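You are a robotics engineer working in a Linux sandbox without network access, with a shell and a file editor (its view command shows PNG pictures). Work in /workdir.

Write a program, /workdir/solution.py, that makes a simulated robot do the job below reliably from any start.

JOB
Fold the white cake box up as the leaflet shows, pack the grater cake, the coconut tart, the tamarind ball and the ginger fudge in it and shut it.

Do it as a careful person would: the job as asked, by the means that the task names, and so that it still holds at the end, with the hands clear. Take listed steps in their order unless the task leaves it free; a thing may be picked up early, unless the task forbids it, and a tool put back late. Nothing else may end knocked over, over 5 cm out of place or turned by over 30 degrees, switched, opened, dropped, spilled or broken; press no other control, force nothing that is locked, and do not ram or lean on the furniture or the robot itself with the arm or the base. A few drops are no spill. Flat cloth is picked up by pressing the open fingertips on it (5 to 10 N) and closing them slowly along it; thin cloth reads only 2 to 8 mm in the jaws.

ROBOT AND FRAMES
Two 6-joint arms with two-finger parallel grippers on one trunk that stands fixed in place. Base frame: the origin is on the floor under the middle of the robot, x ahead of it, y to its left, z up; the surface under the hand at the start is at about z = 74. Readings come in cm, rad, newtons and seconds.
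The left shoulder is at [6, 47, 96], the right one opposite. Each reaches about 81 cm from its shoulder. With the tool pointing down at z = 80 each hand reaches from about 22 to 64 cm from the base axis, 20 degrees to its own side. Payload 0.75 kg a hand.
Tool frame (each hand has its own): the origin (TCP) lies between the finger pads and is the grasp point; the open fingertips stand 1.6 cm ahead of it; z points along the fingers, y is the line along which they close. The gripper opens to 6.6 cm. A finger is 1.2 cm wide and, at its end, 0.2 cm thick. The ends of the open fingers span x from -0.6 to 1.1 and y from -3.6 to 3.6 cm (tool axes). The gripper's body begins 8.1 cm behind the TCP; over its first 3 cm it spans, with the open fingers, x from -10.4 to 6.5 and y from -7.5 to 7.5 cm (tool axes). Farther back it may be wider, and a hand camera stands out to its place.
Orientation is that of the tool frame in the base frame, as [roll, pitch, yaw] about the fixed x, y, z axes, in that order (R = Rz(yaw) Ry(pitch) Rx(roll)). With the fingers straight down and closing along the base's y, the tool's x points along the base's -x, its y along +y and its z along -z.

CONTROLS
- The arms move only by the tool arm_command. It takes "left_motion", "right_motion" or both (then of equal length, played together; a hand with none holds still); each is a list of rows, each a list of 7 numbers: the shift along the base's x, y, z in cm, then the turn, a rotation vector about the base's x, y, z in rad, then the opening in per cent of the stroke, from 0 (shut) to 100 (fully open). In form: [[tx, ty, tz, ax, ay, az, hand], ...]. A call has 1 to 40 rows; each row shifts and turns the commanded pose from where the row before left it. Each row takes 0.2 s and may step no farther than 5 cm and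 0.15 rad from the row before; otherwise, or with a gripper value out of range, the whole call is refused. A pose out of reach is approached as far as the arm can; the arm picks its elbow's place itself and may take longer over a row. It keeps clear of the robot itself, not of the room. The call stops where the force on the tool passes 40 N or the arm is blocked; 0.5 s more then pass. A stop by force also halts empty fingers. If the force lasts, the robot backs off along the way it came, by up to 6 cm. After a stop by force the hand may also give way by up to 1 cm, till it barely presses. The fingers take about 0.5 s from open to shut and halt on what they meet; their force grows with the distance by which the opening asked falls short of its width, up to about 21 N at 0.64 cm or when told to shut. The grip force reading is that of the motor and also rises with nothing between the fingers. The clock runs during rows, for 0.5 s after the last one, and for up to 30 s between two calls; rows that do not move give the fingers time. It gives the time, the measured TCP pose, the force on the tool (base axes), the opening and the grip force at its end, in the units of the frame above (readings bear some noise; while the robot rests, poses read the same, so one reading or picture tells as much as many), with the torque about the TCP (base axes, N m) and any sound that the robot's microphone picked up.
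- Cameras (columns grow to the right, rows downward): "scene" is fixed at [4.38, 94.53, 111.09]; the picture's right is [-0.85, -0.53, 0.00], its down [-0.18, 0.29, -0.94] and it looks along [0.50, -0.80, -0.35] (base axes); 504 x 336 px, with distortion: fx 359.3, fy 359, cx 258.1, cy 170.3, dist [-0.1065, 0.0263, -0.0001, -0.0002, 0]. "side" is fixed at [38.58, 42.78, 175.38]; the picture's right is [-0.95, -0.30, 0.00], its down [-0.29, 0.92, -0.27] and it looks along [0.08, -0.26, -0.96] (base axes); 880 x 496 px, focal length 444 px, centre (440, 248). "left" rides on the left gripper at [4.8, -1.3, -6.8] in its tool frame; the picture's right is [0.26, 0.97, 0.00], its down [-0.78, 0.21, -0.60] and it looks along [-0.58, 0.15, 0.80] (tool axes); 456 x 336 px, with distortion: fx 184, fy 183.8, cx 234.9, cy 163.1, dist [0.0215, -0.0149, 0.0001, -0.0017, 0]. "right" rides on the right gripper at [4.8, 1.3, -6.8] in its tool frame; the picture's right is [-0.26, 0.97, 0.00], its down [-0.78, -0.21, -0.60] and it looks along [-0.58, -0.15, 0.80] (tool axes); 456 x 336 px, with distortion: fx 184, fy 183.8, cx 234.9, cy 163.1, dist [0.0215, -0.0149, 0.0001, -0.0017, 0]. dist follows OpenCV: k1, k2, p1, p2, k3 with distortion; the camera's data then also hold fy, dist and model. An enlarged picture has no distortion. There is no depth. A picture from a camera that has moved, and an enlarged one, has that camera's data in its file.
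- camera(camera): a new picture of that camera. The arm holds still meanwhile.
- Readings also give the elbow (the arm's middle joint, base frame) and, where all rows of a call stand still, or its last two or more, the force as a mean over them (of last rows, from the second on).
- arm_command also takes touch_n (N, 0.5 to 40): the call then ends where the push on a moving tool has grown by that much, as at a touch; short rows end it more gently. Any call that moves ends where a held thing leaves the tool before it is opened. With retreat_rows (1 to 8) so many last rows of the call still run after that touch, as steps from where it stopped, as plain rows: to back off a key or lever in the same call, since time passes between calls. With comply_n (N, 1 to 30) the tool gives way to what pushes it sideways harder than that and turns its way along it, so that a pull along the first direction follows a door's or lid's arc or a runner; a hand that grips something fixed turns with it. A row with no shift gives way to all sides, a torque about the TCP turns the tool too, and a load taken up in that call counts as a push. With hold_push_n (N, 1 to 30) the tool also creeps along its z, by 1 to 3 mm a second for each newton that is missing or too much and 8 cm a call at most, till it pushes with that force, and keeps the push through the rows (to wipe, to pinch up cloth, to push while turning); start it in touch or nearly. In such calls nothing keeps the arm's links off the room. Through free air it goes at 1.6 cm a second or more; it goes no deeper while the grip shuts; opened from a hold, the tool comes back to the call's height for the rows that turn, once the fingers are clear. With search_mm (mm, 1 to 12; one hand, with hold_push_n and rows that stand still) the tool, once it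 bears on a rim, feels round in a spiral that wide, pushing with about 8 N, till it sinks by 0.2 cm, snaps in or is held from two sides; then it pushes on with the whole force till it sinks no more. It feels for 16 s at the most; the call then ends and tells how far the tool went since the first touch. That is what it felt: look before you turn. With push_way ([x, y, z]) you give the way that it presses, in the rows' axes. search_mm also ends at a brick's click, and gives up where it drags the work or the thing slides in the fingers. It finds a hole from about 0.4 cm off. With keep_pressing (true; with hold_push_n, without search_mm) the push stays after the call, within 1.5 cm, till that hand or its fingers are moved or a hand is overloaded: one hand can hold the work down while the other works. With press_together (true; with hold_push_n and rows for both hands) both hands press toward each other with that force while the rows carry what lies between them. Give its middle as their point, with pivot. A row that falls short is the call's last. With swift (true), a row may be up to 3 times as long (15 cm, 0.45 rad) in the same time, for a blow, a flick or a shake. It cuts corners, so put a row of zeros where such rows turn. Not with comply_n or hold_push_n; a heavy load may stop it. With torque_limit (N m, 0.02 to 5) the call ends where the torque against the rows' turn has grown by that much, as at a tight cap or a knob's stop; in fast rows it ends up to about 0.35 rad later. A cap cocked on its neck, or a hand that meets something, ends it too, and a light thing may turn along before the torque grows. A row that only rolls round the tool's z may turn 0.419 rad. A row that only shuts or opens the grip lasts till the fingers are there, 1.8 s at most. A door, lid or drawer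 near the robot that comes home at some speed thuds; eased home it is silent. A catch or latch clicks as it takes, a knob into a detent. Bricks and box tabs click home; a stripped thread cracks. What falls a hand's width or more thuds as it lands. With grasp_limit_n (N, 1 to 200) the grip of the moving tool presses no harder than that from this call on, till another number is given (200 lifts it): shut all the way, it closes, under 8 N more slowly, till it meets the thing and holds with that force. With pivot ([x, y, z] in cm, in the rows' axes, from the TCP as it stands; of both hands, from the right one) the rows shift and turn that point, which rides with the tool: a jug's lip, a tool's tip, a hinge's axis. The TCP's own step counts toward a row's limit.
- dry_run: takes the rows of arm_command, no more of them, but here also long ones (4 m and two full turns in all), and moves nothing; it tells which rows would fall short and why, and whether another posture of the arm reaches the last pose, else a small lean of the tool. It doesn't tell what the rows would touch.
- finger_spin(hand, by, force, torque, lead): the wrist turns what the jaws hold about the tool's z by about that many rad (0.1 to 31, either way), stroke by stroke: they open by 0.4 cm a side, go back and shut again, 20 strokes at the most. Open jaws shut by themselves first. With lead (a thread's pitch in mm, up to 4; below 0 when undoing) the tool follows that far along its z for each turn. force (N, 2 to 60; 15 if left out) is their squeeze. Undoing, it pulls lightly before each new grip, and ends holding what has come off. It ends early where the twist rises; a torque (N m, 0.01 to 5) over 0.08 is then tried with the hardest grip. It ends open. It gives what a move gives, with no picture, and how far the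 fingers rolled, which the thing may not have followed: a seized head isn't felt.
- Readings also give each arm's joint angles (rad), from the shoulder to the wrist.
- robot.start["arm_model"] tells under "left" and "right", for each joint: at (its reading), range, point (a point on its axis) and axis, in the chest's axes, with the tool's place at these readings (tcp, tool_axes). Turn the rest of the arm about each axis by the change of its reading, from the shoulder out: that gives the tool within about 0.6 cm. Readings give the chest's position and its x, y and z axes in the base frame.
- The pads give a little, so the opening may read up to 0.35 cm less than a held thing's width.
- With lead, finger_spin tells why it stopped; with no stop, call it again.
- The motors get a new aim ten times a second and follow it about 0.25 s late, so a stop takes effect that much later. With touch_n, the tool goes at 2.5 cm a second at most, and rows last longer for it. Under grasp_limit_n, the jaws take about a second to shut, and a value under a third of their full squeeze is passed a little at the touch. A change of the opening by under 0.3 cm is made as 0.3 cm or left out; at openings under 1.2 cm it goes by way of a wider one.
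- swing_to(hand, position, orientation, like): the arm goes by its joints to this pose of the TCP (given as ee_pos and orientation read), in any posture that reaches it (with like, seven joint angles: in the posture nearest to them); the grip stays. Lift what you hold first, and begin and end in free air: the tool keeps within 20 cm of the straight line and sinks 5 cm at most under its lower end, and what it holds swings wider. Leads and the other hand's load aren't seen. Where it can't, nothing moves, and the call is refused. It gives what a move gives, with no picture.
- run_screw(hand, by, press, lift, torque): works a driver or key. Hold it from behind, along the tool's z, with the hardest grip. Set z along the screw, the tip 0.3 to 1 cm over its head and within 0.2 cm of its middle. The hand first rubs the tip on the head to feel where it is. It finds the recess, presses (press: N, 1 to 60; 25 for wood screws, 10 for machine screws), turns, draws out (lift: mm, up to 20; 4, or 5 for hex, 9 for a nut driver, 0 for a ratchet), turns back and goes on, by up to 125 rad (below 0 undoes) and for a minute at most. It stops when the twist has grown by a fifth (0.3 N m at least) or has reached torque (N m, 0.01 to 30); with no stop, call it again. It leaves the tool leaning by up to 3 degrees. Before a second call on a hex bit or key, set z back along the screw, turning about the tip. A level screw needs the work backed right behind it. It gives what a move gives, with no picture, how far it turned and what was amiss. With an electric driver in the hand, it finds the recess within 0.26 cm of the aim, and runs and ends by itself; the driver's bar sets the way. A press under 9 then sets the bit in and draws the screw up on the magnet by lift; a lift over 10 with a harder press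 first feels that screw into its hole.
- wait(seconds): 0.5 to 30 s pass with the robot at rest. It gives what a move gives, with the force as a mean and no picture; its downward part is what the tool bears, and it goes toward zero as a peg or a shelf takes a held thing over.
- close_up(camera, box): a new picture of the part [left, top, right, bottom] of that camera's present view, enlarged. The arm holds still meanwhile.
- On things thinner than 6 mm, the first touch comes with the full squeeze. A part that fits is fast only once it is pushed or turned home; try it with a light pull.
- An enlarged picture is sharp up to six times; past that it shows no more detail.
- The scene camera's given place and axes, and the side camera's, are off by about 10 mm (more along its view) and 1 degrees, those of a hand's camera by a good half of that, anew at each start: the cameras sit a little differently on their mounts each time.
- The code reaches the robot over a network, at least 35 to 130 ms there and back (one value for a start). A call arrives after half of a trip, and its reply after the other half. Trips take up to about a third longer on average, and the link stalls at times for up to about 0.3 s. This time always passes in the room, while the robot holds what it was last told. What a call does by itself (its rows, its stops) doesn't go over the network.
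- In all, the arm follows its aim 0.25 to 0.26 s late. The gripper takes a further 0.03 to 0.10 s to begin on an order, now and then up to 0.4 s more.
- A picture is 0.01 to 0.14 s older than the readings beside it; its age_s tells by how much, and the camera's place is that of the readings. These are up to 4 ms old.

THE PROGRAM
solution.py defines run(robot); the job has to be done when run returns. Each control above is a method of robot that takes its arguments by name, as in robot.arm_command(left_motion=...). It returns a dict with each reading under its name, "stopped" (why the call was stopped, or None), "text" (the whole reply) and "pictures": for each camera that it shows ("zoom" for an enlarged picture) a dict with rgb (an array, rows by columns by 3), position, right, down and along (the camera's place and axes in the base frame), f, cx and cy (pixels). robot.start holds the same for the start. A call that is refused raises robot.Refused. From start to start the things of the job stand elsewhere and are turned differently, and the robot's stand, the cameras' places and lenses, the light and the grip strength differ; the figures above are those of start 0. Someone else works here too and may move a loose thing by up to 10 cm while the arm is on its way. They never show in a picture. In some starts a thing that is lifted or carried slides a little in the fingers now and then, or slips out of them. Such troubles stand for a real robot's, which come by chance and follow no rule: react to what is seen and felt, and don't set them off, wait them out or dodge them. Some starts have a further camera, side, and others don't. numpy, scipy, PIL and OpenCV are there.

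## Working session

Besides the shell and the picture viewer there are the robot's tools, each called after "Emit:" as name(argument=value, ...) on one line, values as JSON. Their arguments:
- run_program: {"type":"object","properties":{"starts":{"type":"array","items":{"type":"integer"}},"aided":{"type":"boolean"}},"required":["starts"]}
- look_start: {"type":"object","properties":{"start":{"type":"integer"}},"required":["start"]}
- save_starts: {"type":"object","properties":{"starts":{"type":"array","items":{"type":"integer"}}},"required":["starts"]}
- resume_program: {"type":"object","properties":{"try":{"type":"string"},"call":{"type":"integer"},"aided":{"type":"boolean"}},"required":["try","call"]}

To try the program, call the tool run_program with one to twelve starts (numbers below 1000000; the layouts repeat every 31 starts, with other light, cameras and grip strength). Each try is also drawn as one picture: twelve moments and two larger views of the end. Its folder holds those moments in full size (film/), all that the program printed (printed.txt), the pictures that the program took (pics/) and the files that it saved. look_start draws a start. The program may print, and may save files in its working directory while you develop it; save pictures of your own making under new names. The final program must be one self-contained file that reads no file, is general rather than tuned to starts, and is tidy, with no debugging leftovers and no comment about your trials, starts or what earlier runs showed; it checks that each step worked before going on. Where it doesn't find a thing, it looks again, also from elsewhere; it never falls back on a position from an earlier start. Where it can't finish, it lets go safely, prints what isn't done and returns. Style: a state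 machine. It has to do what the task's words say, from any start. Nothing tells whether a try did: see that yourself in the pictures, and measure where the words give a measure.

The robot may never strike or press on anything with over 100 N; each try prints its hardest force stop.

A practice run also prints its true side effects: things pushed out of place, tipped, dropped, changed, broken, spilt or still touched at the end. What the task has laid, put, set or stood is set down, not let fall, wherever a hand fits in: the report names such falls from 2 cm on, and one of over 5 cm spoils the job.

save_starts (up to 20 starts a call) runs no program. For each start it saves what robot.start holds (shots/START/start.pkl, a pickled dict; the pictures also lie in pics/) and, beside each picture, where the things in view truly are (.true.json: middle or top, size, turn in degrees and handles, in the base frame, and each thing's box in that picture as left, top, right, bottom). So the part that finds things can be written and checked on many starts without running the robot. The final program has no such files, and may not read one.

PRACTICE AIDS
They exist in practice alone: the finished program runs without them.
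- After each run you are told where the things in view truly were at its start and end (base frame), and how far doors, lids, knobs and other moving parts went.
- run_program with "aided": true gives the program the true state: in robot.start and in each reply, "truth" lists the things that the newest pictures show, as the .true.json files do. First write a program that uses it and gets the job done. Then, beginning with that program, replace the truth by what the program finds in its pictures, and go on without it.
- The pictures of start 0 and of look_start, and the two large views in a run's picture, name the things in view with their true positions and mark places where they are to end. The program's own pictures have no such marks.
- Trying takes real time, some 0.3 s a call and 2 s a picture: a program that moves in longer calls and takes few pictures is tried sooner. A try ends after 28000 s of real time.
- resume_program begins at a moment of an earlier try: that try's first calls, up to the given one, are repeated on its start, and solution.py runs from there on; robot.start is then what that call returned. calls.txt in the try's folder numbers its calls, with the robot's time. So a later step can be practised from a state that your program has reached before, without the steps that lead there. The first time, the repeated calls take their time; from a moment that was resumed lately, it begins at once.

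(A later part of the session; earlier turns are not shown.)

```bash
cd /workdir && cat exp/model0.py exp/dbg.py exp/ops2.py
```

```text
MODEL={"arm_model": {"left": {"at": [0.90007, 0.27611, 0.0, 1.44339, 0.00209, 1.43501, 0.8985], "range": [[-3.05433, 3.05433], [-1.81514, 1.22173], [0.0, 0.0], [0.03491, 3.10669], [-3.05433, 3.05433], [-1.8326, 2.19911], [-3.05433, 3.05433]], "point": [[6.0, 47.0, -4.8], [6.0, 47.0, 0.0], [6.0, 47.0, 0.0], [14.64, 36.11, 27.24], [26.94, 20.61, 24.28], [33.09, 12.86, 22.8], [32.99, 12.96, 12.32]], "axis": [[0.0, 0.0, -1.0], [0.7834, 0.6216, 0.0], [0.0, 0.0, 0.0], [0.7834, 0.6216, 0.0], [-0.6147, 0.7747, 0.1481], [0.7832, 0.6218, -0.002], [0.0096, -0.0089, 0.9999]], "slides": [False, False, False, False, False, False, False], "tcp": [32.9, 13.04, 2.82], "tool_axes": [[-1.0, 0.0005, 0.0089], [0.0006, 1.0, 0.0089], [-0.0089, 0.0089, -0.9999]]}, "right": {"at": [0.92572, 0.39026, 0.0, 1.2617, 0.00017, 1.50098, 0.92363], "range": [[-3.05433, 3.05433], [-1.81514, 1.22173], [0.0, 0.0], [0.03491, 3.10669], [-3.05433, 3.05433], [-1.8326, 2.19911], [-3.05433, 3.05433]], "point": [[6.0, -47.0, -4.81], [6.0, -47.0, 0.0], [6.0, -47.0, 0.0], [16.17, -33.48, 25.48], [28.16, -17.55, 23.86], [34.15, -9.59, 23.05], [34.08, -9.68, 12.57]], "axis": [[0.0, 0.0, 1.0], [-0.799, 0.6013, 0.0], [0.0, 0.0, 0.0], [-0.799, 0.6013, 0.0], [0.5993, 0.7964, -0.081], [-0.799, 0.6013, 0.0002], [-0.007, -0.009, -0.9999]], "slides": [False, False, False, False, False, False, False], "tcp": [34.02, -9.77, 3.07], "tool_axes": [[-1.0, -0.0013, 0.0062], [-0.0014, 1.0, -0.0089], [-0.0062, -0.0089, -0.9999]]}}, "chest position": [0.01, -0.01, 95.98]}

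import pickle
np.set_printoptions(precision=2,suppress=True,linewidth=200)
_out=open('out.txt','w')
def print(*a):
    _out.write(' '.join(str(x) for x in a)+'\n'); _out.flush()
def proj(c,P):
    q=np.asarray(P,float)-c['position']; z=q@c['along']; x=q@c['right']/z; y=q@c['down']/z
    return np.stack([c['f']*x+c['cx'],c.get('fy',c['f'])*y+c['cy']],-1)
class DRig(Rig):
    def __init__(s,robot):
        st=robot.start if 'arm_model' in robot.start else MODEL
        s.T={}; s.n=0; s.cams={}; s.log=[]; Rig.__init__(s,robot,st); s.note(robot.start)
    def note(s,r):
        s.seen=[]
        for t in r.get('truth',[]):
            n=t['name'].replace('white cake box','box').replace('box ',''); s.T[n]=t; s.seen.append(n)
        for c,p in r.get('pictures',{}).items():
            if c!='zoom': s.cams[c]=p
        s.log.append({k:v for k,v in r.items() if k!='pictures'})
    def call(s,control,**a):
        r=Rig.call(s,control,**a); s.n+=1; s.note(r)
        if r.get('stopped'):
            print('  !',s.n,r['stopped'][:110]); s.hits=getattr(s,'hits',0)+('force on the tool' in r['stopped'])
            if s.hits>1: s.say('abort',pic=(5,20)); raise RuntimeError('force stops')
        for l in r['text'].split('\n'):
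            if 'out of reach' in l:
                print('  !',s.n,l[:5],l[55:170]); s.bad=getattr(s,'bad',0)+1
                if s.bad>4: raise RuntimeError('too many short rows')
            if 'sound' in l or 'click' in l: print('  !',s.n,l[:170])
        return r
    def snap(s,cam): return s.call('camera',camera=cam)['pictures'][cam]
    def zoom(s,cam,P,rad):
        if cam not in s.cams or cam in('left','right'): s.snap(cam)
        c=s.cams[cam]; u=proj(c,P); d=(np.array(P)-c['position'])@c['along']; k=rad*c['f']/d; H,W=c['rgb'].shape[:2]
        b=[u[0]-k*W/H,u[1]-k,u[0]+k*W/H,u[1]+k]
        b=[int(np.clip(b[0],0,W-9)),int(np.clip(b[1],0,H-9)),int(np.clip(b[2],8,W)),int(np.clip(b[3],8,H))]
        return s.call('close_up',camera=cam,box=b)['pictures']['zoom']
    def look(s):
        if 'box' not in s.T: s.snap('side')
        s.zoom('side',np.array(s.T['box']['centre'])+[0,6,0],30); b=s.T['box']; s.o=np.array([*b['centre'][:2],TABLE]); s.B=yawed(b['yaw'])
    def W(s,*x): return s.o+s.B@np.array(x,float)
    def say(s,t,h=None,pic=None):
        s.look(); T=s.T['box']; h=h or s.left
        short=lambda k:k.replace('left ','L').replace('right ','R').replace('front','f').replace('back','b').replace(' ',''); names=[short(k) for k in s.seen]
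        A={short(k):round(s.T[k]['now']) for k in s.seen if abs(s.T[k].get('now',0))>2.5}
        old=getattr(s,'A',{}); s.A=dict(old,**A); s.A.update({k:0 for k in old if k not in A and k in names}); A={k:v for k,v in sorted(s.A.items()) if abs(v-old.get(k,0))>1}
        s.A.update({k:old.get(k,0) for k in s.A if k not in A})
        print(s.n,t,h.name[0],'w%.1f'%h.width,'tip',(s.B.T@(h.p+TIP*h.R[:,2]-s.o)).round(1),'F',(s.B.T@h.force).round().astype(int),T['centre'],int(T['yaw']),int(T['tilt']),' '.join('%s=%d'%kv for kv in A.items()))
        if pic: s.zoom('scene',s.W(0,pic[0],4),pic[1])
    def save(s): pickle.dump(s.log,open('log.pkl','wb'))

DOWN=[0,0,-1]
class Edge:
    """hand poses at a flap that lies toward -x of the axes A, with its hinge through H"""
    def __init__(s,H,A,sway=0,flip=False): s.H,s.A,s.sway,s.flip=H,A,sway,flip
    def axes(s,lean):
        t,g=np.radians([lean,s.sway]); n=s.A@[np.cos(t),0,np.sin(t)]; R=frame(s.A@[np.cos(g)*np.sin(t),np.sin(g),-np.cos(g)*np.cos(t)],n)
        return (R@FLIP if s.flip else R),n
    def tip(s,out,z,lean,w,rows=1):
        R,n=s.axes(lean); return (s.H+s.A@[-out,0,z]+n*w/2-TIP*R[:,2],R,w,rows)
    def pinch(s,angle,r,w=0,z=.15,rows=1):
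        R,n=s.axes(90-angle); a=np.radians(angle); return (s.H+s.A@[-r*np.cos(a),0,z+r*np.sin(a)]-TIP*R[:,2],R,w,rows)
    def where(s,h):
        n=h.R[:,1]*np.sign(h.R[:,1]@s.A[:,0]); v=s.A.T@(h.p-n*h.width/2+TIP*h.R[:,2]-s.H); return (v*[-1,1,1]).round(1)
def choose(h,H,A,way,sways=(0,-10,10,-20,20,-30,30)):
    E={(g,f):Edge(H,A,g,f) for g in sways for f in (False,True)}
    sc,k,q=h.kin.best({k:(way(e),abs(k[0])*.003) for k,e in E.items()})
    print('   plan',h.name,k,round(sc,2),q.round(1)); return E[k],q
def above(w,d): return (w[0]+d*UP,)+tuple(w[1:3])
def byaw(r): return np.degrees(np.arctan2(r.B[1,0],r.B[0,0]))
def tipz(h): return h.tip[2]-TABLE
def away(h,d=12): h.shift(d*UP)
def press_pose(r,h,P,tilt=0,az=None,rolls=(0,90,180,270)):
    d=P-h.kin.shoulder; az=np.degrees(np.arctan2(d[1],d[0])) if az is None else az; ways={}
    for t in (tilt,tilt+5,tilt+10,tilt+15,tilt+20):
        for roll in rolls:
            R=yawed(az)@spin([0,-np.radians(t),0])@yawed(roll)@np.diag([-1.,1,-1]); ways[t,roll]=([(P-TIP*R[:,2],R,0)],t*.002+np.linalg.norm(rotvec(R@h.R.T))*.02)
    sc,k,q=h.kin.best(ways); print('   press',k,round(sc,2)); return ways[k][0][0],q
def hold(r,h,P,F=12,tilt=0,height=10,**k):
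    w,q=press_pose(r,h,P,tilt,**k); h.fly(*above(w,4),q,height); h.reach(*above(w,1.2),within=.3)
    h.press(F,keep_pressing=True); r.say('hold',h)
def drag(r,X,Y,d):
    h=r.left; w,q=press_pose(r,h,r.W(X,Y,.3)); h.fly(*above(w,3),q,8); h.reach(*above(w,1),within=.4)
    h.press(5,6); goal=h.p[:2]+d
    for j in range(3):
        d=goal-h.p[:2]
        if np.linalg.norm(d)>.4: h.shift(np.r_[d,0],rows=int(np.linalg.norm(d)/1.2)+2,hold_push_n=5,push_way=DOWN)
    h.shift(6*UP); r.say('drag')
def place(r,c,yaw,pts=((0,-16.5),(0,31.8)),tol=(.8,3)):
    A=yawed(yaw)
    for k in range(6):
        r.look(); err=[(np.r_[c,74]+A@[*p,0]-r.W(*p,0))[:2] for p in pts]
        w=[np.linalg.norm(err[0])/tol[0],abs(err[1]@A[:2,0])/tol[1]]; i=int(np.argmax(w))
        if w[i]<1: break
        drag(r,*pts[i],err[i])
def park(r):
    h=r.right; R=np.diag([-1.,1,-1]); p=np.array([32,-15,95.]); h.fly(p,R,STROKE,h.kin.postures(p,R,np.array([0,0,0,0,1,0.]))[0],12)
def lift_lid(r,X=0,top=58,over=1.5,lean=20,N=4):
    h=r.left; r.look(); L=20.24
    e,q=choose(h,r.W(X,13.59,0),r.B@yawed(270),lambda e:[e.tip(L+1,0,lean,STROKE),e.tip(L*.57,L*.82,lean,STROKE)],sways=(0,))
    h.fly(*e.tip(L+1,4,lean,STROKE)[:3],q,10); h.reach(*e.tip(L+.8,.8,lean,STROKE)[:3]); h.press(1,4)
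    h.shift(e.A@[.8+over,0,0],rows=12,hold_push_n=1,push_way=DOWN); print('   edge',e.where(h),h.force)
    a=0
    for t in (4,9,16,25,35,47,top):
        d=e.A@[np.cos(np.radians(a))-np.cos(np.radians(t)),0,np.sin(np.radians(t))-np.sin(np.radians(a))]*L
        u=e.A@[np.cos(np.radians(a+t)/2),0,-np.sin(np.radians(a+t)/2)]
        h.shift(d,rows=5,hold_push_n=N,push_way=[float(x) for x in u]); a=t
    r.say('%d %s'%(t,e.where(h))); h.shift(e.A@[-6,0,-4],rows=5); h.shift(e.A@[-4,0,0],rows=2); r.say('off')
def grab_front(r,he,lean=40,X=0):
    h=r.right; r.look(); z=max(.9,he-2.6); out=4.97-(he-z)*np.tan(np.radians(lean))+.3
    way=lambda e:[e.tip(out+3,z,lean,STROKE),e.tip(out,z,lean,STROKE),e.tip(out-.4,z+1,lean,0,8),e.tip(out,z+7,lean,0)]
    e,q=choose(h,r.W(X,-13.9,0),r.B@yawed(90),way); w=way(e)
    h.fly(*above(w[0],2),q,10); h.reach(*w[0][:3],within=.3); h.reach(*w[1][:3],within=.3); r.say('under %s'%e.where(h),h)
    h.move([w[2]]); r.say('shut %s'%e.where(h),h)
def raise_to(r,z):
    h=r.right; d=z-tipz(h); h.shift(d*UP,rows=int(abs(d))+2); r.say('ramp',h)
def catch(r,d,H,Yf,L,he,lean=25,D=3,top=140,drop=False,dwell=10,sways=(0,-10,10,-20,20,-30,30),z0=.15,push=3,wait=0,flat=()):
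    h=r.left; r.look(); A=r.B@yawed(d); t=np.radians(lean); gap=.6; P=r.o+A@[-H,Yf,0]
    u,z=L-D*np.sin(t)+gap*np.cos(t),max(.6,he-D*np.cos(t)-gap*np.sin(t)); rr=L-D; a0=90-lean
    def way(g,g1,f):
        e=Edge(P,A,g,f); w=[e.tip(u+5*np.sin(t)+.7,z+5*np.cos(t),lean,STROKE),e.tip(u+.7,z,lean,STROKE),e.tip(u,z,lean,STROKE),e.pinch(a0,rr,z=z0+.2,rows=12)]
        return w+[Edge(P,A,np.interp(a,(a0,105),(g,g1)),f).pinch(a,rr,z=z0+.2) for a in np.linspace(a0,top,13)[1:]]
    sc,k,q=h.kin.best({(g,g1,f):(way(g,g1,f),abs(g)*.002+abs(g-g1)*.003) for g in sways for g1 in {g,0} for f in (0,1)}); print('   plan',k,round(sc,2),q.round(1)); w=way(*k); e=Edge(P,A)
    h.fly(*w[0][:3],q,12); h.move([w[1],w[2]]); h.reach(*w[2][:3],within=.2); r.say('ready %s'%e.where(h))
    w=w[3:]; ways={h:w[:1]}
    if drop: g=r.right; ways[g]=[(g.p-(tipz(g)-2)*UP,None,None,12)]
    r.move(ways); r.say('shut %s'%e.where(h))
    h.move(w[1:]+[(None,None,None,dwell)],hold_push_n=push,push_way=DOWN); r.say('rolled %s'%e.where(h))
    for _ in range(wait): r.call('wait',seconds=30)
    if flat:
        e=Edge(P,A,k[1],k[2]); o,z,_=e.where(h)[[0,2,1]]
        h.move([e.tip(o,z,90-top+d,3*np.sin(np.radians(d))+.8*min(1,d/15),2) for d in (12,24,36,top-90)]+[e.tip(o,z,0,4.5,2)]); r.say('fork %s'%e.where(h),pic=(0,14))
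        for F in flat: h.press(F,10); r.say('flat %d %s'%(F,e.where(h)),pic=(0,14))
        h.move([e.tip(o-.3,2.2,0,4.5,4),e.tip(0,3,0,4.5,4),e.tip(2,3,0,4.5,3),e.tip(2,8,0,4.5,3)]); r.say('free'); return
    h.move(w[-2:5:-1]); h.grip(3.5,3); h.shift(-6*h.R[:,2],rows=3); r.say('free')
def ear(r,side,end,a0=0,rr=3,top=144,cycles=0,low=70,wait=0):
    h=r.left; r.look(); H=r.W(side*8.15,end*8.33,.15); d0=r.B@[0,end,0]
    def way(lean,g0,g1,f):
        t=np.radians(lean); u=r.B@[side*np.sin(t),0,np.cos(t)]
        def pose(a,s,w,rows=1):
            g=np.radians(np.interp(a,(20,90),(g0,g1))); d=spin(u*np.radians(a)*side*end)@d0; R=frame(-u*np.cos(g)+d*np.sin(g),np.cross(u,d)); R=R@FLIP if f else R
            return (H+u*s+d*rr-TIP*R[:,2],R,w,rows)
        arc=lambda a,b:[pose(x,2.2,0) for x in np.linspace(a,b,int(abs(a-b)/12)+2)[1:]]
        return [pose(a0-4,8,4.5),pose(a0-4,2.2,4.5),pose(a0,2.2,0,6)]+arc(a0,top)+(arc(top,low)+arc(low,top))*cycles,arc(top,100)
    sc,k,q=h.kin.best({(l,*g,f):(way(l,*g,f)[0][:16],abs(g[0])*.002+abs(g[1]-g[0])*.002+0) for l in (3,) for g in ((0,0),(15,15),(-15,-15),(15,-15),(-15,15),(15,0),(-15,0)) for f in (0,1)}); print('   plan ear',k,round(sc,2),q.round(1)); w,back=way(*k)
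    h.fly(*w[0][:3],q,12); h.reach(*w[1][:3],within=.25)
    w=w[2:]; h.move(w+[(None,None,None,10)]); r.say('rolled')
    if wait: r.call('wait',seconds=wait)
    h.move(back); h.grip(3.5,3); h.shift(6*UP,rows=3); r.say('free')
def let_go(h,back=4,up=10):
    h.grip(4,3); h.shift(-back*h.R[:,2],rows=3); h.shift(up*UP)
def carry(r,c,yaw,side=-1,Y=4,lean=2):
    h=r.left; r.look(); t=np.radians(lean)
    def pose(o,B,s,w,f,rows=1):
        u=B@[side*np.sin(t),0,np.cos(t)]; R=frame(-u,B@[np.cos(t),0,-side*np.sin(t)]); R=R@FLIP if f else R
        return (o+B@[side*8.15,Y,.15]+u*s-TIP*R[:,2],R,w,rows)
    way=lambda f:[pose(r.o,r.B,8,4.5,f),pose(r.o,r.B,2,4.5,f),pose(r.o,r.B,2,0,f,6),pose(np.r_[c,TABLE],yawed(yaw),2,0,f,10)]
    sc,k,q=h.kin.best({f:(way(f),0) for f in (0,1)}); print('   carry',k,round(sc,2)); w=way(k)
    h.fly(*w[0][:3],q,12); h.reach(*w[1][:3],within=.3); h.move(w[2:]); h.reach(*w[3][:3],within=.3)
    h.grip(3,3); h.shift(-7*h.R[:,2]); r.say('carried')
def chain(phi,D,s,d1=15):
    """(Y,z) of a point s along the inner wall's outer face"""
    p=np.array([-8.65,.15])
    for a,l in ((phi,4.91),(phi+d1,.68),(phi+D,s)):
        a=np.radians(a); p=p+l*np.array([-np.cos(a),np.sin(a)])
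    return p+.15*np.array([-np.sin(a),-np.cos(a)])
def upper(e,Yz,lean,w,rows=1):
    R,n=e.axes(lean); return (e.H+e.A@[Yz[0],0,Yz[1]]-n*w/2-TIP*R[:,2],R,w,rows)
def where_up(e,h):
    n=h.R[:,1]*np.sign(h.R[:,1]@e.A[:,0]); return (e.A.T@(h.p+n*h.width/2+TIP*h.R[:,2]-e.H)).round(1)
def lower(e,Yz,lean,w,rows=1):
    R,n=e.axes(lean); return (e.H+e.A@[Yz[0],0,Yz[1]]+n*w/2-TIP*R[:,2],R,w,rows)
def polar(a,r): return np.array([-8.65-r*np.cos(np.radians(a)),.15+r*np.sin(np.radians(a))])
def both(e,h):
    n=h.R[:,1]*np.sign(h.R[:,1]@e.A[:,0]); return 'A%s B%s'%tuple((e.A.T@(h.p+k*n*h.width/2+TIP*h.R[:,2]-e.H))[::2].round(1) for k in (-1,1))
def middle(e,Yz,lean,w,rows=1):
    R,n=e.axes(lean); return (e.H+e.A@[Yz[0],0,Yz[1]]-TIP*R[:,2],R,w,rows)
def flatten(r,d,H,Yf,L,a0=74,end=156,over=1.3,F=0,wait=0,sways=(0,-10,10,-20,20),z0=.15):
    h=r.left; r.look(); A=r.B@yawed(d); P=r.o+A@[-H,Yf,0]
    def way(g,f):
        e=Edge(P,A,g,f)
        def at(a,w=3.2,rows=1,out=0,up=0):
            lean=np.interp(a,(75,100,120,150),(-10,-22,-22,-4)); t=np.radians(min(a,90-lean)); a=np.radians(a); 
            if a>t: u,z=(L-over)*np.cos(a)+.15*np.sin(a),(L-over)*np.sin(a)-.15*np.cos(a)
            else: u,z=L*np.cos(a)+.15-over*np.sin(np.radians(lean)),L*np.sin(a)-over*np.cos(np.radians(lean))
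            return e.tip(u+out,z+z0+up-.15,lean,w,rows)
        return [at(a0,4,out=1.2,up=4),at(a0,4,out=1.2)]+[at(a) for a in np.linspace(a0,end,14)]+[at(end,rows=8)]+[at(a,up=.3) for a in (150,130,110,90)]+[at(80,4,out=1,up=.5),at(80,4,out=1,up=4)]
    sc,k,q=h.kin.best({(g,f):(way(g,f),abs(g)*.002) for g in sways for f in (0,1)}); print('   plan',k,round(sc,2),q.round(1)); w=way(*k); e=Edge(P,A)
    h.fly(*w[0][:3],q,12); h.reach(*w[1][:3],within=.25)
    h.move(w[2:16])
    if F: h.press(F,8,keep_pressing=True)
    if wait: r.call('wait',seconds=wait)
    r.say('flat %s'%e.where(h))
    h.move(w[17:]); r.say('free')
def link(phi,theta,s,h1=None):
    """(Y,z) on the mid-plane of the inner wall, s from H2"""
    h1=min(theta-phi,90) if h1 is None else h1; p=np.array([-8.65,.15])
    for a,l in ((phi,4.91),(phi+h1,.68),(theta,s)):
        a=np.radians(a); p=p+l*np.array([-np.cos(a),np.sin(a)])
    return p
def lift_front(r):
    h=r.right; f=np.array([np.sin(np.radians(42)),-np.cos(np.radians(42))]); W=6.5
    def way(e):
        off=np.array([.55 if e.flip else .9,.3]); L=lambda p,lean=42,rows=2:lower(e,np.array(p)+off,lean,W,rows)
        w=[L((-20.5,3)),L((-20.5,.5))]
        w+=[L(polar(a+5,10.15)+.9*f) for a in (4,10,20,30,42)]
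        w+=[L(polar(a+3,rr),l) for a,rr,l in ((55,9,42),(70,8.4,42),(85,7.8,42),(95,7.5,42))]
        return w
    e,q=choose(h,r.W(0,0,0),r.B@yawed(90),way); w=way(e)
    h.fly(*w[0][:3],q,10); h.reach(*w[1][:3],within=.3); h.press(1,5)
    h.shift(e.A@[2.4,0,0],rows=10,hold_push_n=1,push_way=DOWN)
    h.move(w[2:]+[(None,None,None,8)]); r.say('lifted %s'%both(e,h),h)
    h.shift(e.A@[-9,0,-1],rows=6); h.shift(e.A@[-4,0,5]); r.say('off',h)
def tbox(r):
    r.look(); return Box(r.o,r.B,{k:r.T[k]['now'] for k in PANELS if k in r.T and 'now' in r.T[k]})
def catch2(r,name,along,L,lean=25,D=2.6,top=140,sways=(0,-10,10,-20,20,-30,30),lift=0,cycles=0):
    h=r.left; b=tbox(r); P,A=b.crease(name,along); t=np.radians(lean); gap=.6; a=np.radians(b.folds[name])
    he=L*np.sin(a)+.15; u,z=L*np.cos(a)-D*np.sin(t)+gap*np.cos(t),he-D*np.cos(t)-gap*np.sin(t); rr=L-D; a0=90-lean
    def way(g,g1,f):
        e=Edge(P,A,g,f); w=[e.tip(u+5*np.sin(t)+.7,z+5*np.cos(t),lean,STROKE),e.tip(u+.7,z,lean,STROKE),e.tip(u,z,lean,STROKE),e.pinch(a0,rr,rows=12)]
        return w+[Edge(P,A,np.interp(a,(a0,105),(g,g1)),f).pinch(a,rr) for a in np.linspace(a0,top,13)[1:]]
    sc,k,q=h.kin.best({(g,g1,f):(way(g,g1,f),abs(g)*.002+abs(g-g1)*.003) for g in sways for g1 in {g,0} for f in (0,1)}); print('   plan',k,round(sc,2),q.round(1)); w=way(*k); e=Edge(P,A)
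    h.fly(*w[0][:3],q,14); h.move([w[1],w[2]]); h.reach(*w[2][:3],within=.2); r.say('ready %s'%e.where(h))
    w=w[3:]; h.move(w[:1]); r.say('shut %s'%e.where(h))
    h.move(w[1:]+[(None,None,None,5)]); r.say('rolled %s'%e.where(h))
    h.move(w[-2:2:-1])
    if lift:
        H=b.at(0,13.59,.15,'back wall'); ax=b.axes[:,0]; p,R=w[3][:2]
        arc=[(H+spin(ax*np.radians(x))@(p-H),spin(ax*np.radians(x))@R,0,2) for x in np.linspace(0,lift,6)[1:]]
        h.move(arc); r.say('lifted'); h.move(arc[3:0:-1])
    h.grip(3.5,3); h.shift(-6*h.R[:,2],rows=3); r.say('free')
def fold(r,name,along,L,lean=25,s=1.9,top=138,sways=(0,-10,10,-20,20,-30,30),F=12,flat=True):
    h=r.left; b=tbox(r); P,A=b.crease(name,along); P0,A0=b.folded(lid=0,back_wall=0).crease(name,along); a=np.radians(b.folds[name])
    lean=min(lean,max(10,90-b.folds[name]-15)); t=np.radians(lean); gap=np.interp(b.folds[name],(20,60),(.6,1.5)); D=L-s+.3
    he=L*np.sin(a)+.15; u,z=L*np.cos(a)-D*np.sin(t)+gap*np.cos(t),he-D*np.cos(t)-gap*np.sin(t); a0=90-lean
    def way(g,g1,f):
        e=Edge(P,A,g,f); w=[e.tip(u+5*np.sin(t)+.7,z+5*np.cos(t),lean,STROKE),e.tip(u+.7,z,lean,STROKE),e.tip(u,z,lean,STROKE),e.pinch(a0,s,rows=12)]
        w+=[Edge(P0,A0,np.interp(a,(a0,105),(g,g1)),f).pinch(a,s,z=.35,rows=2 if a<91 else 1) for a in np.linspace(88,top,7)]
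        e=Edge(P0,A0,g1,f); o,zz=s*np.cos(np.radians(top))+.1,.45+s*np.sin(np.radians(top))
        w+=[e.tip(o,zz,90-top+d,(L-s)*np.sin(np.radians(d))+.8*min(1,d/15),2) for d in np.linspace(0,top-90,5)[1:]]+[e.tip(o,zz,0,4.5,3)]
        return w+[e.tip(-s,.6,0,4.5,4),e.tip(o-.3,2.2,0,4.5,4),e.tip(0,3,0,4.5,4),e.tip(1,3,0,4.5,3),e.tip(1,8,0,4.5,3)]
    sc,k,q=h.kin.best({(g,g1,f):(way(g,g1,f),abs(g)*.002+abs(g-g1)*.003+abs(g1)*.002) for g in sways for g1 in {g,0} for f in (0,1)}); print('   plan',k,round(sc,2),q.round(1)); w=way(*k); e=Edge(P,A); e0=Edge(P0,A0)
    h.fly(*w[0][:3],q,14); h.move([w[1],w[2]]); h.reach(*w[2][:3],within=.2); r.say('ready %s'%e.where(h))
    h.move(w[3:4]); r.say('shut %s'%e.where(h))
    h.move(w[4:5]); h.move(w[5:11],hold_push_n=3,push_way=DOWN); r.say('rolled %s'%e0.where(h))
    h.move(w[11:16]); r.say('fork %s'%e0.where(h))
    h.move(w[16:17]); r.say('down %s'%e0.where(h)); h.press(F,8); r.say('flat %s'%e0.where(h))
    h.move(w[17:]); r.say('free')
def crease(r,name,along,L,end=168,F=8,sways=(0,-10,10,-20,20)):
    h=r.left; b=tbox(r); P,A=b.folded(lid=0,back_wall=0).crease(name,along); a0=b.folds[name]
    def outer(a,over):
        a,c=np.radians([a,max(a,np.interp(a,(75,120),(110,128)))]); return np.array([L*np.cos(a)-over*np.cos(c)+.15*np.sin(c),.15+L*np.sin(a)-over*np.sin(c)-.15*np.cos(c)])
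    p0=outer(a0,1.8)+[.45,0]; k=min(np.sqrt(6.5**2-(p0[1]-.3)**2)-p0[0],L+.6); print('   k',k)
    def way(g,f):
        e=Edge(P,A,g,f)
        def at(p,rows=2,k=k): d=p-[-k,.3]; return e.tip(*p,-np.degrees(np.arctan2(d[1],d[0])),np.linalg.norm(d),rows)
        w=[above(at(p0),5),above(at(p0),.5)]
        w+=[at(outer(a,np.interp(a,(80,110),(1.8,1.5)))) for a in np.linspace(a0,150,9)]
        w+=[at(outer(end,1.5),4,k=L+1)]
        return w+[e.tip(*outer(a,1.5)+[0,.3],0,4,2) for a in (155,130,105)]+[e.tip(1.2,3,0,4,2),e.tip(1.2,8,0,4,2)]
    sc,kk,q=h.kin.best({(g,f):(way(g,f),abs(g)*.004) for g in sways for f in (0,1)}); print('   plan',kk,round(sc,2),q.round(1)); w=way(*kk); e=Edge(P,A)
    h.fly(*w[0][:3],q,12); h.reach(*w[1][:3],within=.25); h.press(F,6); r.say('anchor %s'%e.where(h))
    h.move(w[2:7],hold_push_n=F,push_way=DOWN); r.say('half %s'%e.where(h))
    h.move(w[7:11],hold_push_n=F,push_way=DOWN); r.say('over %s'%e.where(h))
    h.move(w[11:12]+[(None,None,None,5)],hold_push_n=F+2,push_way=DOWN); r.say('flat %s'%e.where(h))
    h.move(w[12:]); r.say('free')
def raise_lid(r,top=58,L=3.97,s=1.7):
    h=r.left; b=tbox(r); a=b.folds['lid flap']; l0=b.folds['lid']
    def way(f):
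        E=lambda l:Edge(*b.folded(lid=l).crease('lid flap'),0,f)
        return [E(l0).pinch(a,s+6,4.5),E(l0).pinch(a,s,4.5),E(l0).pinch(a,s,0,rows=8)]+[E(l).pinch(a+(l-l0)*.1,s,rows=2) for l in np.linspace(l0,top,7)[1:]]
    sc,k,q=h.kin.best({f:(way(f),0) for f in (0,1)}); print('   plan',k,round(sc,2),q.round(1)); w=way(k)
    h.fly(*w[0][:3],q,14); h.reach(*w[1][:3],within=.3); h.move(w[2:]); r.say('lifted'); h.move(w[-2:4:-1]); h.grip(4,3); h.shift(-6*h.R[:,2],rows=3); r.say('free')
def lid_tip(be,la,lean,over=2.5):
    be,T,c=np.radians([be,be+la,max(be+la,90-lean)]); d=lambda a:np.array([np.cos(a),np.sin(a)])
    return np.array([8.65,.15])+4.94*d(be)+16.27*d(T)-over*d(c)+.15*d(c-np.pi/2)
def swing(r,path):
    h=r.left; b=tbox(r); be,la=b.folds['back wall'],b.folds['lid']
    def way(g,f):
        e=Edge(r.o,r.B@yawed(270),g,f); ln=lambda T:np.clip(95-T,-10,35)
        at=lambda be,la,d=(0,0):e.tip(*(lid_tip(be,la,ln(be+la))+d),ln(be+la),STROKE,2)
        P=np.array([(be,la)]+path); P=np.concatenate([np.linspace(a,b,4)[1:] for a,b in zip(P,P[1:])])
        return [at(be,la,(4,5)),at(be,la,(1,0))]+[at(*p) for p in P]
    sc,k,q=h.kin.best({(g,f):(way(g,f),abs(g)*.004) for g in (0,-15,15) for f in (0,1)}); print('   plan',k,round(sc,2),q.round(1)); w=way(*k)
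    h.fly(*w[0][:3],q,16); h.reach(*w[1][:3],within=.4)
    for i in range(len(path)): h.move(w[2+3*i:5+3*i]); r.say('swung %s'%(path[i],),pic=(8,20))
    h.move(w[-2:-9:-1]); h.shift(r.B@[0,3,5]); r.say('free',pic=(8,20))
def lid_tip(be,la,over,lean):
    be,T,c=np.radians([be,be+la,max(be+la,105-lean)]); d=lambda a:np.array([np.cos(a),np.sin(a)])
    return np.array([8.65,.15])+4.94*d(be)+16.27*d(T)-over*d(c)+.25*d(c-np.pi/2)
def poke(r,path,pics=True):
    h=r.left; b=tbox(r); be,la=b.folds['back wall'],b.folds['lid']
    def way(g,f):
        e=Edge(r.o,r.B@yawed(270),g,f); first=(be,la,*path[0][2:])
        def at(p,d=(0,0),rows=2): y,z=lid_tip(*p)+d; return e.tip(y,max(z,.5),p[3],0,rows)
        P=np.array([first]+path[1:]); P=np.concatenate([np.linspace(a,b,4)[1:] for a,b in zip(P,P[1:])])
        return [at(first,(4,5)),at(first,(2,0)),at(first,rows=5)]+[at(p) for p in P]+[at(path[-1],(4,0),4),at(path[-1],(14,4),8),at(path[-1],(20,12),4)]
    sc,k,q=h.kin.best({(g,f):(way(g,f),abs(g)*.004) for g in (0,-15,15) for f in (0,1)}); print('   plan',k,round(sc,2),q.round(1)); w=way(*k)
    h.fly(*w[0][:3],q,16); h.reach(*w[1][:3],within=.3); h.move(w[2:3]); r.say('under')
    for i in range(len(path)-1):
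        h.move(w[3+3*i:6+3*i]); r.say('poke %s'%(path[i+1],),pic=(8,20) if pics else None); c=r.B.T@(np.array(r.T['lid']['centre'])-r.o); print('      T',round(np.degrees(np.arctan2(c[2],c[1]-8.65))),'lid',r.T['lid']['now'])
    h.move(w[-3:]); r.say('free',pic=(8,20))
def poke2(r,path,pics=True):
    h=r.left; b=tbox(r)
    def way(g,f):
        e=Edge(r.o,r.B@yawed(270),g,f); return [e.tip(y,z,l,0,n) for y,z,l,n in path]
    sc,k,q=h.kin.best({(g,f):(way(g,f),abs(g)*.004) for g in (0,-15,15) for f in (0,1)}); print('   plan',k,round(sc,2),q.round(1)); w=way(*k)
    h.fly(*w[0][:3],q,16); h.reach(*w[1][:3],within=.3)
    for p,x in zip(path[2:],w[2:]):
        h.move([x]); r.say('poke %s'%(p,),pic=(8,20) if pics else None); c=r.B.T@(np.array(r.T['lid']['centre'])-r.o); la=r.T['lid']['now']
        print('      beta',round(np.degrees(np.arctan2(c[2]-.15,c[1]-8.65)-np.arctan2(8.13*np.sin(np.radians(la)),4.94+8.13*np.cos(np.radians(la))))))
def squeeze_ear(r,side,end,a0,top=165,rr=3.,z=2.3):
    h=r.left; r.look(); H=r.W(side*8.15,end*8.33,z); M=r.B@np.diag([side,end,1.])
    def pose(a,lean,f,clear=0,up=0,rows=2):
        a=np.radians(a); d,m=np.array([-np.sin(a),np.cos(a),0]),np.array([np.cos(a),np.sin(a),0]); A,B=np.array([0,-rr,0.]),rr*d
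        for _ in range(3):
            u=unit(A-B+[.3,0,0]); A=np.array([.15+clear+.8*abs(u[1]),-rr,0]); B=rr*d+m*(.15+clear+.8*abs(u@d))
        u=M@unit(A-B); R=frame(-UP*np.cos(lean)+np.cross(UP,u)*np.sin(lean),u); R=R@FLIP if f else R
        return (H+M@(A+B)/2+up*UP-TIP*R[:,2],R,min(STROKE,np.linalg.norm(A-B)),rows)
    way=lambda l,f:[pose(a0,l,f,.6,5),pose(a0,l,f,.6)]+[pose(a,l,f) for a in np.linspace(a0,top,int((top-a0)/12)+2)]+[pose(top,l,f,rows=5)]+[pose(a,l,f) for a in (140,115)]+[pose(88,l,f,.5),pose(88,l,f,.5,6)]
    sc,k,q=h.kin.best({(l,f):(way(np.radians(l),f),abs(l)*.005) for l in (0,-12,12) for f in (0,1)}); print('   plan ear',k,round(sc,2),q.round(1)); w=way(np.radians(k[0]),k[1])
    h.fly(*w[0][:3],q,12); h.reach(*w[1][:3],within=.25)
    h.move(w[2:-4]); r.say('squeezed to %.1f'%w[-5][2]); h.move(w[-4:]); r.say('free')
def pack(r,name,X,Y,width,axes):
    h=r.right; r.look(); t=r.T[name]; c=np.array([*t['centre'][:2],74.4]); goal=r.W(X,Y,.3); print(name,t)
    def way(az,lean,az2,f):
        def pose(P,az,up,w,rows=1):
            R=yawed(az)@spin([0,-np.radians(lean),0])@np.diag([-1.,1,-1]); R=R@FLIP if f else R
            return (P+(.9+up)*UP-R[:,2]*.9*0-TIP*R[:,2]+np.r_[R[:2,2],0]*.5,R,w,rows)
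        return [pose(c,az,6,STROKE),pose(c,az,0,STROKE),pose(c,az,8,None,4),pose(goal,az2,8,None,6),pose(goal,az2,.1,None,6)]
    d=goal-h.kin.shoulder; a2=np.degrees(np.arctan2(d[1],d[0])); az2=byaw(r)+90
    ways={(round(a),l,f):(way(a,l,az2,f),abs((a-az2+180)%360-180)*.001+l*.002) for a in ([t['yaw']+x for x in axes] if axes else [az2]) for l in (10,15,20,25) for f in (0,1)}
    sc,k,q=h.kin.best(ways); print('   pack',k,round(sc,2)); w=ways[k][0]
    h.fly(*w[0][:3],q,12); h.reach(*w[1][:3],within=.3); h.grip(0,1,grasp_limit_n=2.5); print('   grip',h.width,r.now['right_grasp_force'])
    h.move(w[2:4]); h.move(w[4:]); r.say('down',h); h.grip(h.width+.8,3); h.shift(7*UP,rows=4); r.say("set",h); print('   ',r.B.T@(r.T[name]['centre']-r.o))
def backstop(r,lean=40):
    h=r.right; r.look()
    def way(f):
        R=r.B@yawed(90)@spin([0,-np.radians(lean),0])@np.diag([-1.,1,-1]); R=R@FLIP if f else R
        return [(r.W(0,y,z)-TIP*R[:,2],R,STROKE) for y,z in ((-12,8),(-11,3.8),(-8.5,3.8))]
    sc,k,q=h.kin.best({f:(way(f),0) for f in (0,1)}); print('   stop',k,round(sc,2)); w=way(k)
    h.fly(*w[0][:3],q,12); h.move(w[1:],grasp_limit_n=200); r.say('backstop',h)
def on_lid(be,la,d):
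    be,T=np.radians([be,be+la]); u=lambda a:np.array([np.cos(a),np.sin(a)])
    return np.array([8.65,.15])+4.94*u(be)+d*u(T)+.25*u(T-np.pi/2)
def shut(r,path):
    h=r.left; r.look()
    def way(g,f):
        e=Edge(r.o,r.B@yawed(270),g,f); p=on_lid(*path[0][:3]); w=[e.tip(*(p+d),path[0][3],0) for d in ((12,8),(8,0))]
        return w+[e.tip(*on_lid(*p[:3]),p[3],0,5) for p in path]
    sc,k,q=h.kin.best({(g,f):(way(g,f),abs(g)*.004) for g in (0,-15,15) for f in (0,1)}); print('   plan',k,round(sc,2),q.round(1)); w=way(*k)
    h.fly(*w[0][:3],q,24); h.move(w[1:3])
    for p,x in zip(path[1:],w[3:]): h.move([x]); r.say('shut %s'%(p,),pic=(0,17))
def crease2(r,name,along,L,F=8,G=12,wait=0,slow=2,sways=(0,-10,10,-20,20)):
    h=r.left; b=tbox(r); P,A=b.folded(lid=0,back_wall=0).crease(name,along); a0=b.folds[name]
    def outer(a,over):
        a,c=np.radians([a,max(a,np.interp(a,(75,120),(110,128)))]); return np.array([L*np.cos(a)-over*np.cos(c)+.15*np.sin(c),.15+L*np.sin(a)-over*np.sin(c)-.15*np.cos(c)])
    p0=outer(a0,1.8)+[.45,0]; k=min(np.sqrt(6.5**2-(p0[1]-.3)**2)-p0[0],L+.6)
    def way(g,f):
        e=Edge(P,A,g,f)
        def at(p,rows=2,k=k): d=p-[-k,.3]; return e.tip(*p,-np.degrees(np.arctan2(d[1],d[0])),np.linalg.norm(d),rows)
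        w=[above(at(p0),5),above(at(p0),.5)]
        w+=[at(outer(a,np.interp(a,(80,110),(1.8,1.5)))) for a in np.linspace(a0,150,9)]
        w+=[at(outer(163,1.3),3,k=L+1),e.tip(*outer(172,1.2),3,3,4)]
        return w+[e.tip(*outer(a,1.2)+[0,.2],0,4,slow) for a in (160,140,120,100,85)]+[e.tip(1.2,3,0,4,2),e.tip(1.2,8,0,4,2)]
    sc,kk,q=h.kin.best({(g,f):(way(g,f),abs(g)*.004) for g in sways for f in (0,1)}); w=way(*kk); e=Edge(P,A)
    h.fly(*w[0][:3],q,12); h.reach(*w[1][:3],within=.25); h.press(F,6)
    h.move(w[2:11],hold_push_n=F,push_way=DOWN)
    h.move(w[11:13]+[(None,None,None,5)],hold_push_n=G,push_way=DOWN,keep_pressing=True); r.say('flat %s'%e.where(h))
    if wait: r.call('wait',seconds=wait)
    h.move(w[13:]); r.say('free'); print('    ',name,r.T[name]['now'])
```

```bash
cd /workdir && for f in e69 e68 e67 e66 e65 e64 e63; do echo "== $f"; cat exp/$f.py; done; cat runs/097*/out.txt; ls runs | tail -12; cat tools/pics.py mk.sh
```

```text
== e69
def run(robot):
    r=DRig(robot); r.look(); h=r.left; h.opening=4; r.right.opening=0
    r.right.press(10,4,keep_pressing=True)
    r.T.setdefault('lid flap',{'now':100}); r.T.setdefault('lid',{'now':4}); raise_lid(r); away(h,4); h.shift(r.B@[0,10,0])
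    poke2(r,[(35,7,55,1),(32,2.3,55,1),(27,2.3,55,4),(24,4.2,55,4),(20.5,7,55,4),(17,6.5,55,4),(14.8,1.8,55,6),(13.4,1.5,55,4),(12.5,2.5,55,4),(11,3.1,55,4),(9,3.3,55,4),(14,3,55,6),(26,10,55,6)],pics=False)
    away(r.right,10); park(r); away(h,12)
    carry(r,(34.5,10),-19,Y=0); away(h,8); h.move([(r.W(-8,25,25),None,None)],step=4)
    pack(r,'tamarind ball',3.3,2,3.3,None)
    pack(r,'ginger fudge',-3.3,2.6,3,(0,180))
    pack(r,'grater cake',3.3,-3.8,4.2,(0,90,180,270))
    pack(r,'coconut tart',-3.1,-3.6,5.1,None); away(r.right,4); print('MARK',r.n)
    backstop(r)
    shut(r,[(35,35,5,55),(60,40,5,55),(85,52,5,45),(88,66,6,35),(89,76,7,28),(90,84,8,22),(90,90,10,20)])
    h.press(6,8); r.say('pressed',pic=(0,17)); away(h,8); r.say('off',pic=(0,17)); r.right.shift(r.B@[0,-4,6]); r.call('wait',seconds=20); r.say('end',pic=(0,17))
    r.save()
== e68
def run(robot):
    r=DRig(robot); r.look(); h=r.left; h.opening=6; r.right.opening=0
    r.right.press(10,4,keep_pressing=True)
    r.T.setdefault('left lid wing',{'now':90}); r.T.setdefault('right lid wing',{'now':84}); r.T.setdefault('lid flap',{'now':96})
    crease2(r,'right lid wing',22,4.1); crease2(r,'right lid wing',22,4.1,slow=6); crease2(r,'right lid wing',22,4.1,wait=30)
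    crease2(r,'left lid wing',22,4.1);  crease2(r,'lid flap',0,3.97); away(h,6); r.say('')
    r.save()
== e67
def run(robot):
    r=DRig(robot); r.look(); h=r.left; h.opening=3; r.right.opening=6.6
    backstop(r)
    shut(r,[(35,35,5,55),(60,40,5,55),(85,52,5,45),(88,66,6,35),(89,76,7,28),(90,84,8,22),(90,90,10,20)])
    h.press(6,8); r.say('pressed',pic=(0,17)); away(h,8); r.say('off',pic=(0,17)); r.right.shift(r.B@[0,-4,6]); r.call('wait',seconds=20); r.say('end',pic=(0,17))
    r.save()
== e66
def run(robot):
    r=DRig(robot); r.look(); h=r.left; h.opening=0; r.right.opening=0
    away(r.right,10); park(r); away(h,12)
    carry(r,(34.5,10),-19,Y=0); away(h,8); h.move([(r.W(-8,25,25),None,None)],step=4)
    pack(r,'tamarind ball',3.3,2,3.3,None)
    pack(r,'ginger fudge',-3.3,2.6,3,(0,180))
    pack(r,'grater cake',3.3,-3.8,4.2,(0,90,180,270))
    pack(r,'coconut tart',-3.1,-3.6,5.1,None); park(r); r.say('',pic=(0,16))
    r.save()
== e65
def run(robot):
    r=DRig(robot); r.look(); h=r.left; h.opening=6; r.right.opening=0
    r.right.press(10,4,keep_pressing=True)
    poke2(r,[(33,5.5,46,1),(31,.5,46,1),(29.2,.5,46,5),(28,3.5,50,5),(21,9,55,6),(17,7,55,4),(14.8,2.3,55,6),(13.5,2.3,55,4),(12.5,2.7,55,4),(11,3.1,55,4),(9.3,3.3,55,4),(14,3,55,6),(26,10,55,6)])
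    r.save()
== e64
def run(robot):
    r=DRig(robot); r.look(); h=r.left; h.opening=4; r.right.opening=0
    r.right.press(10,4,keep_pressing=True)
    squeeze_ear(r,1,1,77,top=160); squeeze_ear(r,-1,1,77,top=170); away(h,6); r.say('',pic=(8,14))
    poke2(r,[(33,5.5,46,1),(31,.5,46,1),(29.2,.5,46,5),(28,3.5,50,5),(21,9,55,6),(16,9.5,55,4),(12.5,9.5,55,4),(10,9.5,55,4),(8,9.5,55,4),(14,9,55,6),(26,12,55,6)])
    r.save()
== e63
def run(robot):
    r=DRig(robot); r.look(); h=r.left; h.opening=4; r.right.opening=0
    r.right.press(10,4,keep_pressing=True)
    poke2(r,[(33,5.5,46,1),(31,.5,46,1),(29.2,.5,46,5),(28,3.5,50,5),(21,9,55,6),(16,8,55,4),(14.6,2.8,55,6),(13.3,2.8,55,4),(12,2.9,55,4),(10.5,3.1,55,4),(9.3,3.3,55,4),(14,3,55,6),(26,10,55,6)])
    r.save()
   plan 1 0.25 [ 0.3  0.4  1.8 -0.3  0.9  0.2]
8 lifted l w0.2 tip [ 0.5 21.5 14.3] F [-10   9   5] [39.6, 14.3, 74.1] -15 0 Lfear=90 Llidwing=98 Lside=89 Rlidwing=104 Rside=91 fwall=89 innerwall=95 lid=52 lidflap=108 walltop=84
12 free l w4.0 tip [ 0.  22.1 13.5] F [-1  1 -6] [39.6, 14.4, 74.2] -15 0 Lbear=94 Rbear=87 lid=16 lidflap=100
   plan (0, 0) 0.12 [-0.4  0.9  1.4  0.7  1.6  2.3]
20 poke (27, 2.3, 55, 4) l w0.0 tip [-0.1 27.3  2.4] F [10  7 -7] [39.6, 14.3, 74.2] -15 0 lid=19
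      beta 0
22 poke (24, 4.2, 55, 4) l w0.0 tip [-0.  24.1  4.1] F [11  6 -6] [39.6, 14.3, 74.2] -15 0 lid=30
      beta 3
24 poke (20.5, 7, 55, 4) l w0.0 tip [ 0.  20.8  7.1] F [11  5 -7] [39.6, 14.3, 74.2] -15 0 lid=42
      beta 6
26 poke (17, 6.5, 55, 4) l w0.0 tip [-0.  17.2  6.4] F [11  5 -7] [39.6, 14.3, 74.2] -15 1 lid=47
      beta 11
28 poke (14.8, 1.8, 55, 6) l w0.0 tip [ 1.  16.7  4.5] F [-15  16  33] [39.7, 14.1, 74.1] -16 0 lid=60
      beta 0
  ! 29 stopped in row 2 (left hand): the force on the tool passed its limit at 44 N (the readings are from after the 
30 poke (13.4, 1.5, 55, 4) l w0.0 tip [ 1.1 16.7  4.4] F [2 1 0] [39.7, 14.1, 74.1] -16 0 
      beta 0
32 poke (12.5, 2.5, 55, 4) l w0.0 tip [-0.2 13.3  2.4] F [4 6 3] [39.6, 14.1, 74.1] -16 0 bwall=12 lid=74
      beta 12
34 poke (11, 3.1, 55, 4) l w0.0 tip [-0.1 12.3  3.3] F [10 14 -2] [39.7, 14.0, 74.1] -16 0 Lbear=103 Rbear=98 bwall=16 lid=92
      beta 16
36 poke (9, 3.3, 55, 4) l w0.1 tip [-0.  10.5  3.7] F [ 4 21  6] [39.7, 13.9, 74.1] -17 0 Rbear=158 bwall=31 lid=111
      beta 32
38 poke (14, 3, 55, 6) l w0.0 tip [-1.2 12.1  2.6] F [-8  0  6] [39.6, 14.0, 74.1] -16 0 Lbear=129 Rbear=119 bwall=6 lid=108
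      beta 6
40 poke (26, 10, 55, 6) l w0.0 tip [-0.6 26.   9.6] F [-2 -2 -7] [39.6, 14.1, 74.1] -16 0 Lbear=94 Rbear=91 lid=57 lidflap=98
      beta 11
   carry 0 0.04
51 carried l w3.0 tip [-8.3  0.   9. ] F [-1  2 -7] [34.7, 10.3, 74.1] -16 0 bwall=10 lid=54
tamarind ball {'name': 'tamarind ball', 'centre': [53.0, -5.7, 75.7], 'size': [3.3, 3.3, 2.6], 'yaw': -73.0, 'tilt': 0, 'foot_top_z': [74.4, 77.0]}
   pack (74, 25, 1) 0.06
   grip 3.2 3.0
60 down r w3.2 tip [3.1 2.1 1.4] F [1 2 3] [34.7, 10.3, 74.1] -16 0 lidflap=101
63 set r w4.0 tip [3.  2.5 8.2] F [ 1  0 -5] [35.0, 10.1, 74.1] -15 0 
    [3.75 1.83 1.6 ]
ginger fudge {'name': 'ginger fudge', 'centre': [55.4, -13.4, 75.4], 'size': [5.0, 3.0, 2.0], 'yaw': 7.0, 'tilt': 0, 'foot_top_z': [74.4, 76.4]}
   pack (7, 25, 0) 0.04
   grip 2.99 1.8
70 down r w3.0 tip [-3.3  2.5  1.1] F [-2 -9  3] [35.0, 10.1, 74.1] -15 0 
73 set r w3.8 tip [-3.3  3.1  8.1] F [ 1  2 -6] [35.0, 10.0, 74.1] -15 0 
    [-2.53  1.7   1.3 ]
grater cake {'name': 'grater cake', 'centre': [45.0, -9.1, 75.5], 'size': [4.2, 4.2, 2.2], 'yaw': -70.0, 'tilt': 0, 'foot_top_z': [74.4, 76.6]}
   pack (110, 15, 1) 0.18
   grip 4.01 5.7
80 down r w3.9 tip [ 3.1 -3.9  1.4] F [-1  3  4] [35.1, 10.0, 74.1] -15 0 
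83 set r w4.7 tip [ 3.  -3.6  8.2] F [ 1  0 -6] [35.3, 9.8, 74.1] -14 0 
    [ 3.59 -4.05  1.4 ]
coconut tart {'name': 'coconut tart', 'centre': [47.3, -16.0, 75.4], 'size': [5.1, 5.1, 2.1], 'yaw': -73.0, 'tilt': 0, 'foot_top_z': [74.4, 76.5]}
   pack (76, 15, 0) 0.22
   grip 4.79 1.6
90 down r w4.5 tip [-3.3 -3.6  1.4] F [1 2 4] [35.3, 9.8, 74.1] -14 0 
93 set r w5.3 tip [-3.2 -3.3  8.1] F [ 0  1 -6] [35.3, 9.8, 74.1] -14 0 
    [-2.55 -3.83  1.3 ]
MARK 94
   stop 0 0.11
98 backstop r w6.6 tip [-0.1 -9.2  3.6] F [ -2 -10   6] [35.4, 10.4, 74.1] -13 0 
   plan (0, 1) 0.25 [-0.2  0.4  1.9  0.9  1.4 -0.8]
103 shut (60, 40, 5, 55) l w0.0 tip [ 0.2 10.4  9.4] F [-3  2 -5] [35.5, 10.5, 74.1] -13 0 Rbear=96 bwall=18 lid=90
107 shut (85, 52, 5, 45) l w0.0 tip [0.2 5.5 8.6] F [-2  3 -6] [35.3, 10.6, 74.1] -12 0 Llidwing=104 Rbear=156 Rlidwing=110 bwall=28 lid=110
110 shut (88, 66, 6, 35) l w0.0 tip [0.2 3.4 7.9] F [-2  3 -4] [35.3, 10.6, 74.1] -12 0 Rbear=164 lid=121
113 shut (89, 76, 7, 28) l w0.0 tip [0.2 1.9 7.3] F [-8  5  4] [35.3, 10.6, 74.1] -13 0 Rbear=170 Rside=89 lid=127
116 shut (90, 84, 8, 22) l w0.0 tip [0.4 1.  6.4] F [-11  11   6] [35.3, 10.6, 74.1] -13 0 Llidwing=114 Rbear=172 Rlidwing=114
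119 shut (90, 90, 10, 20) l w0.0 tip [ 0.9 -0.3  6.4] F [-14  26  21] [35.6, 10.2, 74.1] -13 0 Llidwing=120 Rlidwing=121
122 pressed l w0.0 tip [ 0.7 -1.1  6.5] F [-2  9  9] [35.4, 10.2, 74.1] -13 0 Llidwing=122 innerwall=97 lid=124 walltop=82
125 off l w0.0 tip [ 0.  -1.8 13.6] F [-1  1 -6] [35.2, 10.4, 74.1] -13 0 Lbear=105 Llidwing=98 Rbear=104 Rlidwing=104 lid=76
129 end l w0.0 tip [ 0.2 -2.  14.3] F [ 2 -2 -2] [35.2, 10.4, 74.1] -13 0 Lbear=103
086_start0
087_start0
088_start0
089_start0
090_start0
091_start0
092_start0
093_start0
094_start0
095_start0
096_start0
097_start0
import sys,glob,json,os,subprocess
# shows the scene close-ups and hand pictures of the last run
run=sorted(glob.glob('/workdir/runs/*'))[-1]; ids=[]
for f in sorted(glob.glob(run+'/pics/*.png')):
    b=os.path.basename(f); n=b.split('_')[0]
    if n=='000' or 'side' in b or 'scene' in b: continue
    if 'zoom' in b:
        j=json.load(open(f[:-4]+'.json'))
        if j['position'][2]>150: continue
    ids.append(str(int(n)))
a=sys.argv[1:]+['4','1.4','320'][len(sys.argv)-1:]
if len(a)>3: ids=ids[int(a[3]):(int(a[4]) if len(a)>4 else None)]
subprocess.run(['python3','/workdir/tools/show.py','last',*a[:3],*ids])
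#!/bin/bash
cd /workdir && cat src/core.py src/box.py exp/model0.py exp/dbg.py exp/ops2.py "$@" > solution.py && python3 -m py_compile solution.py
```

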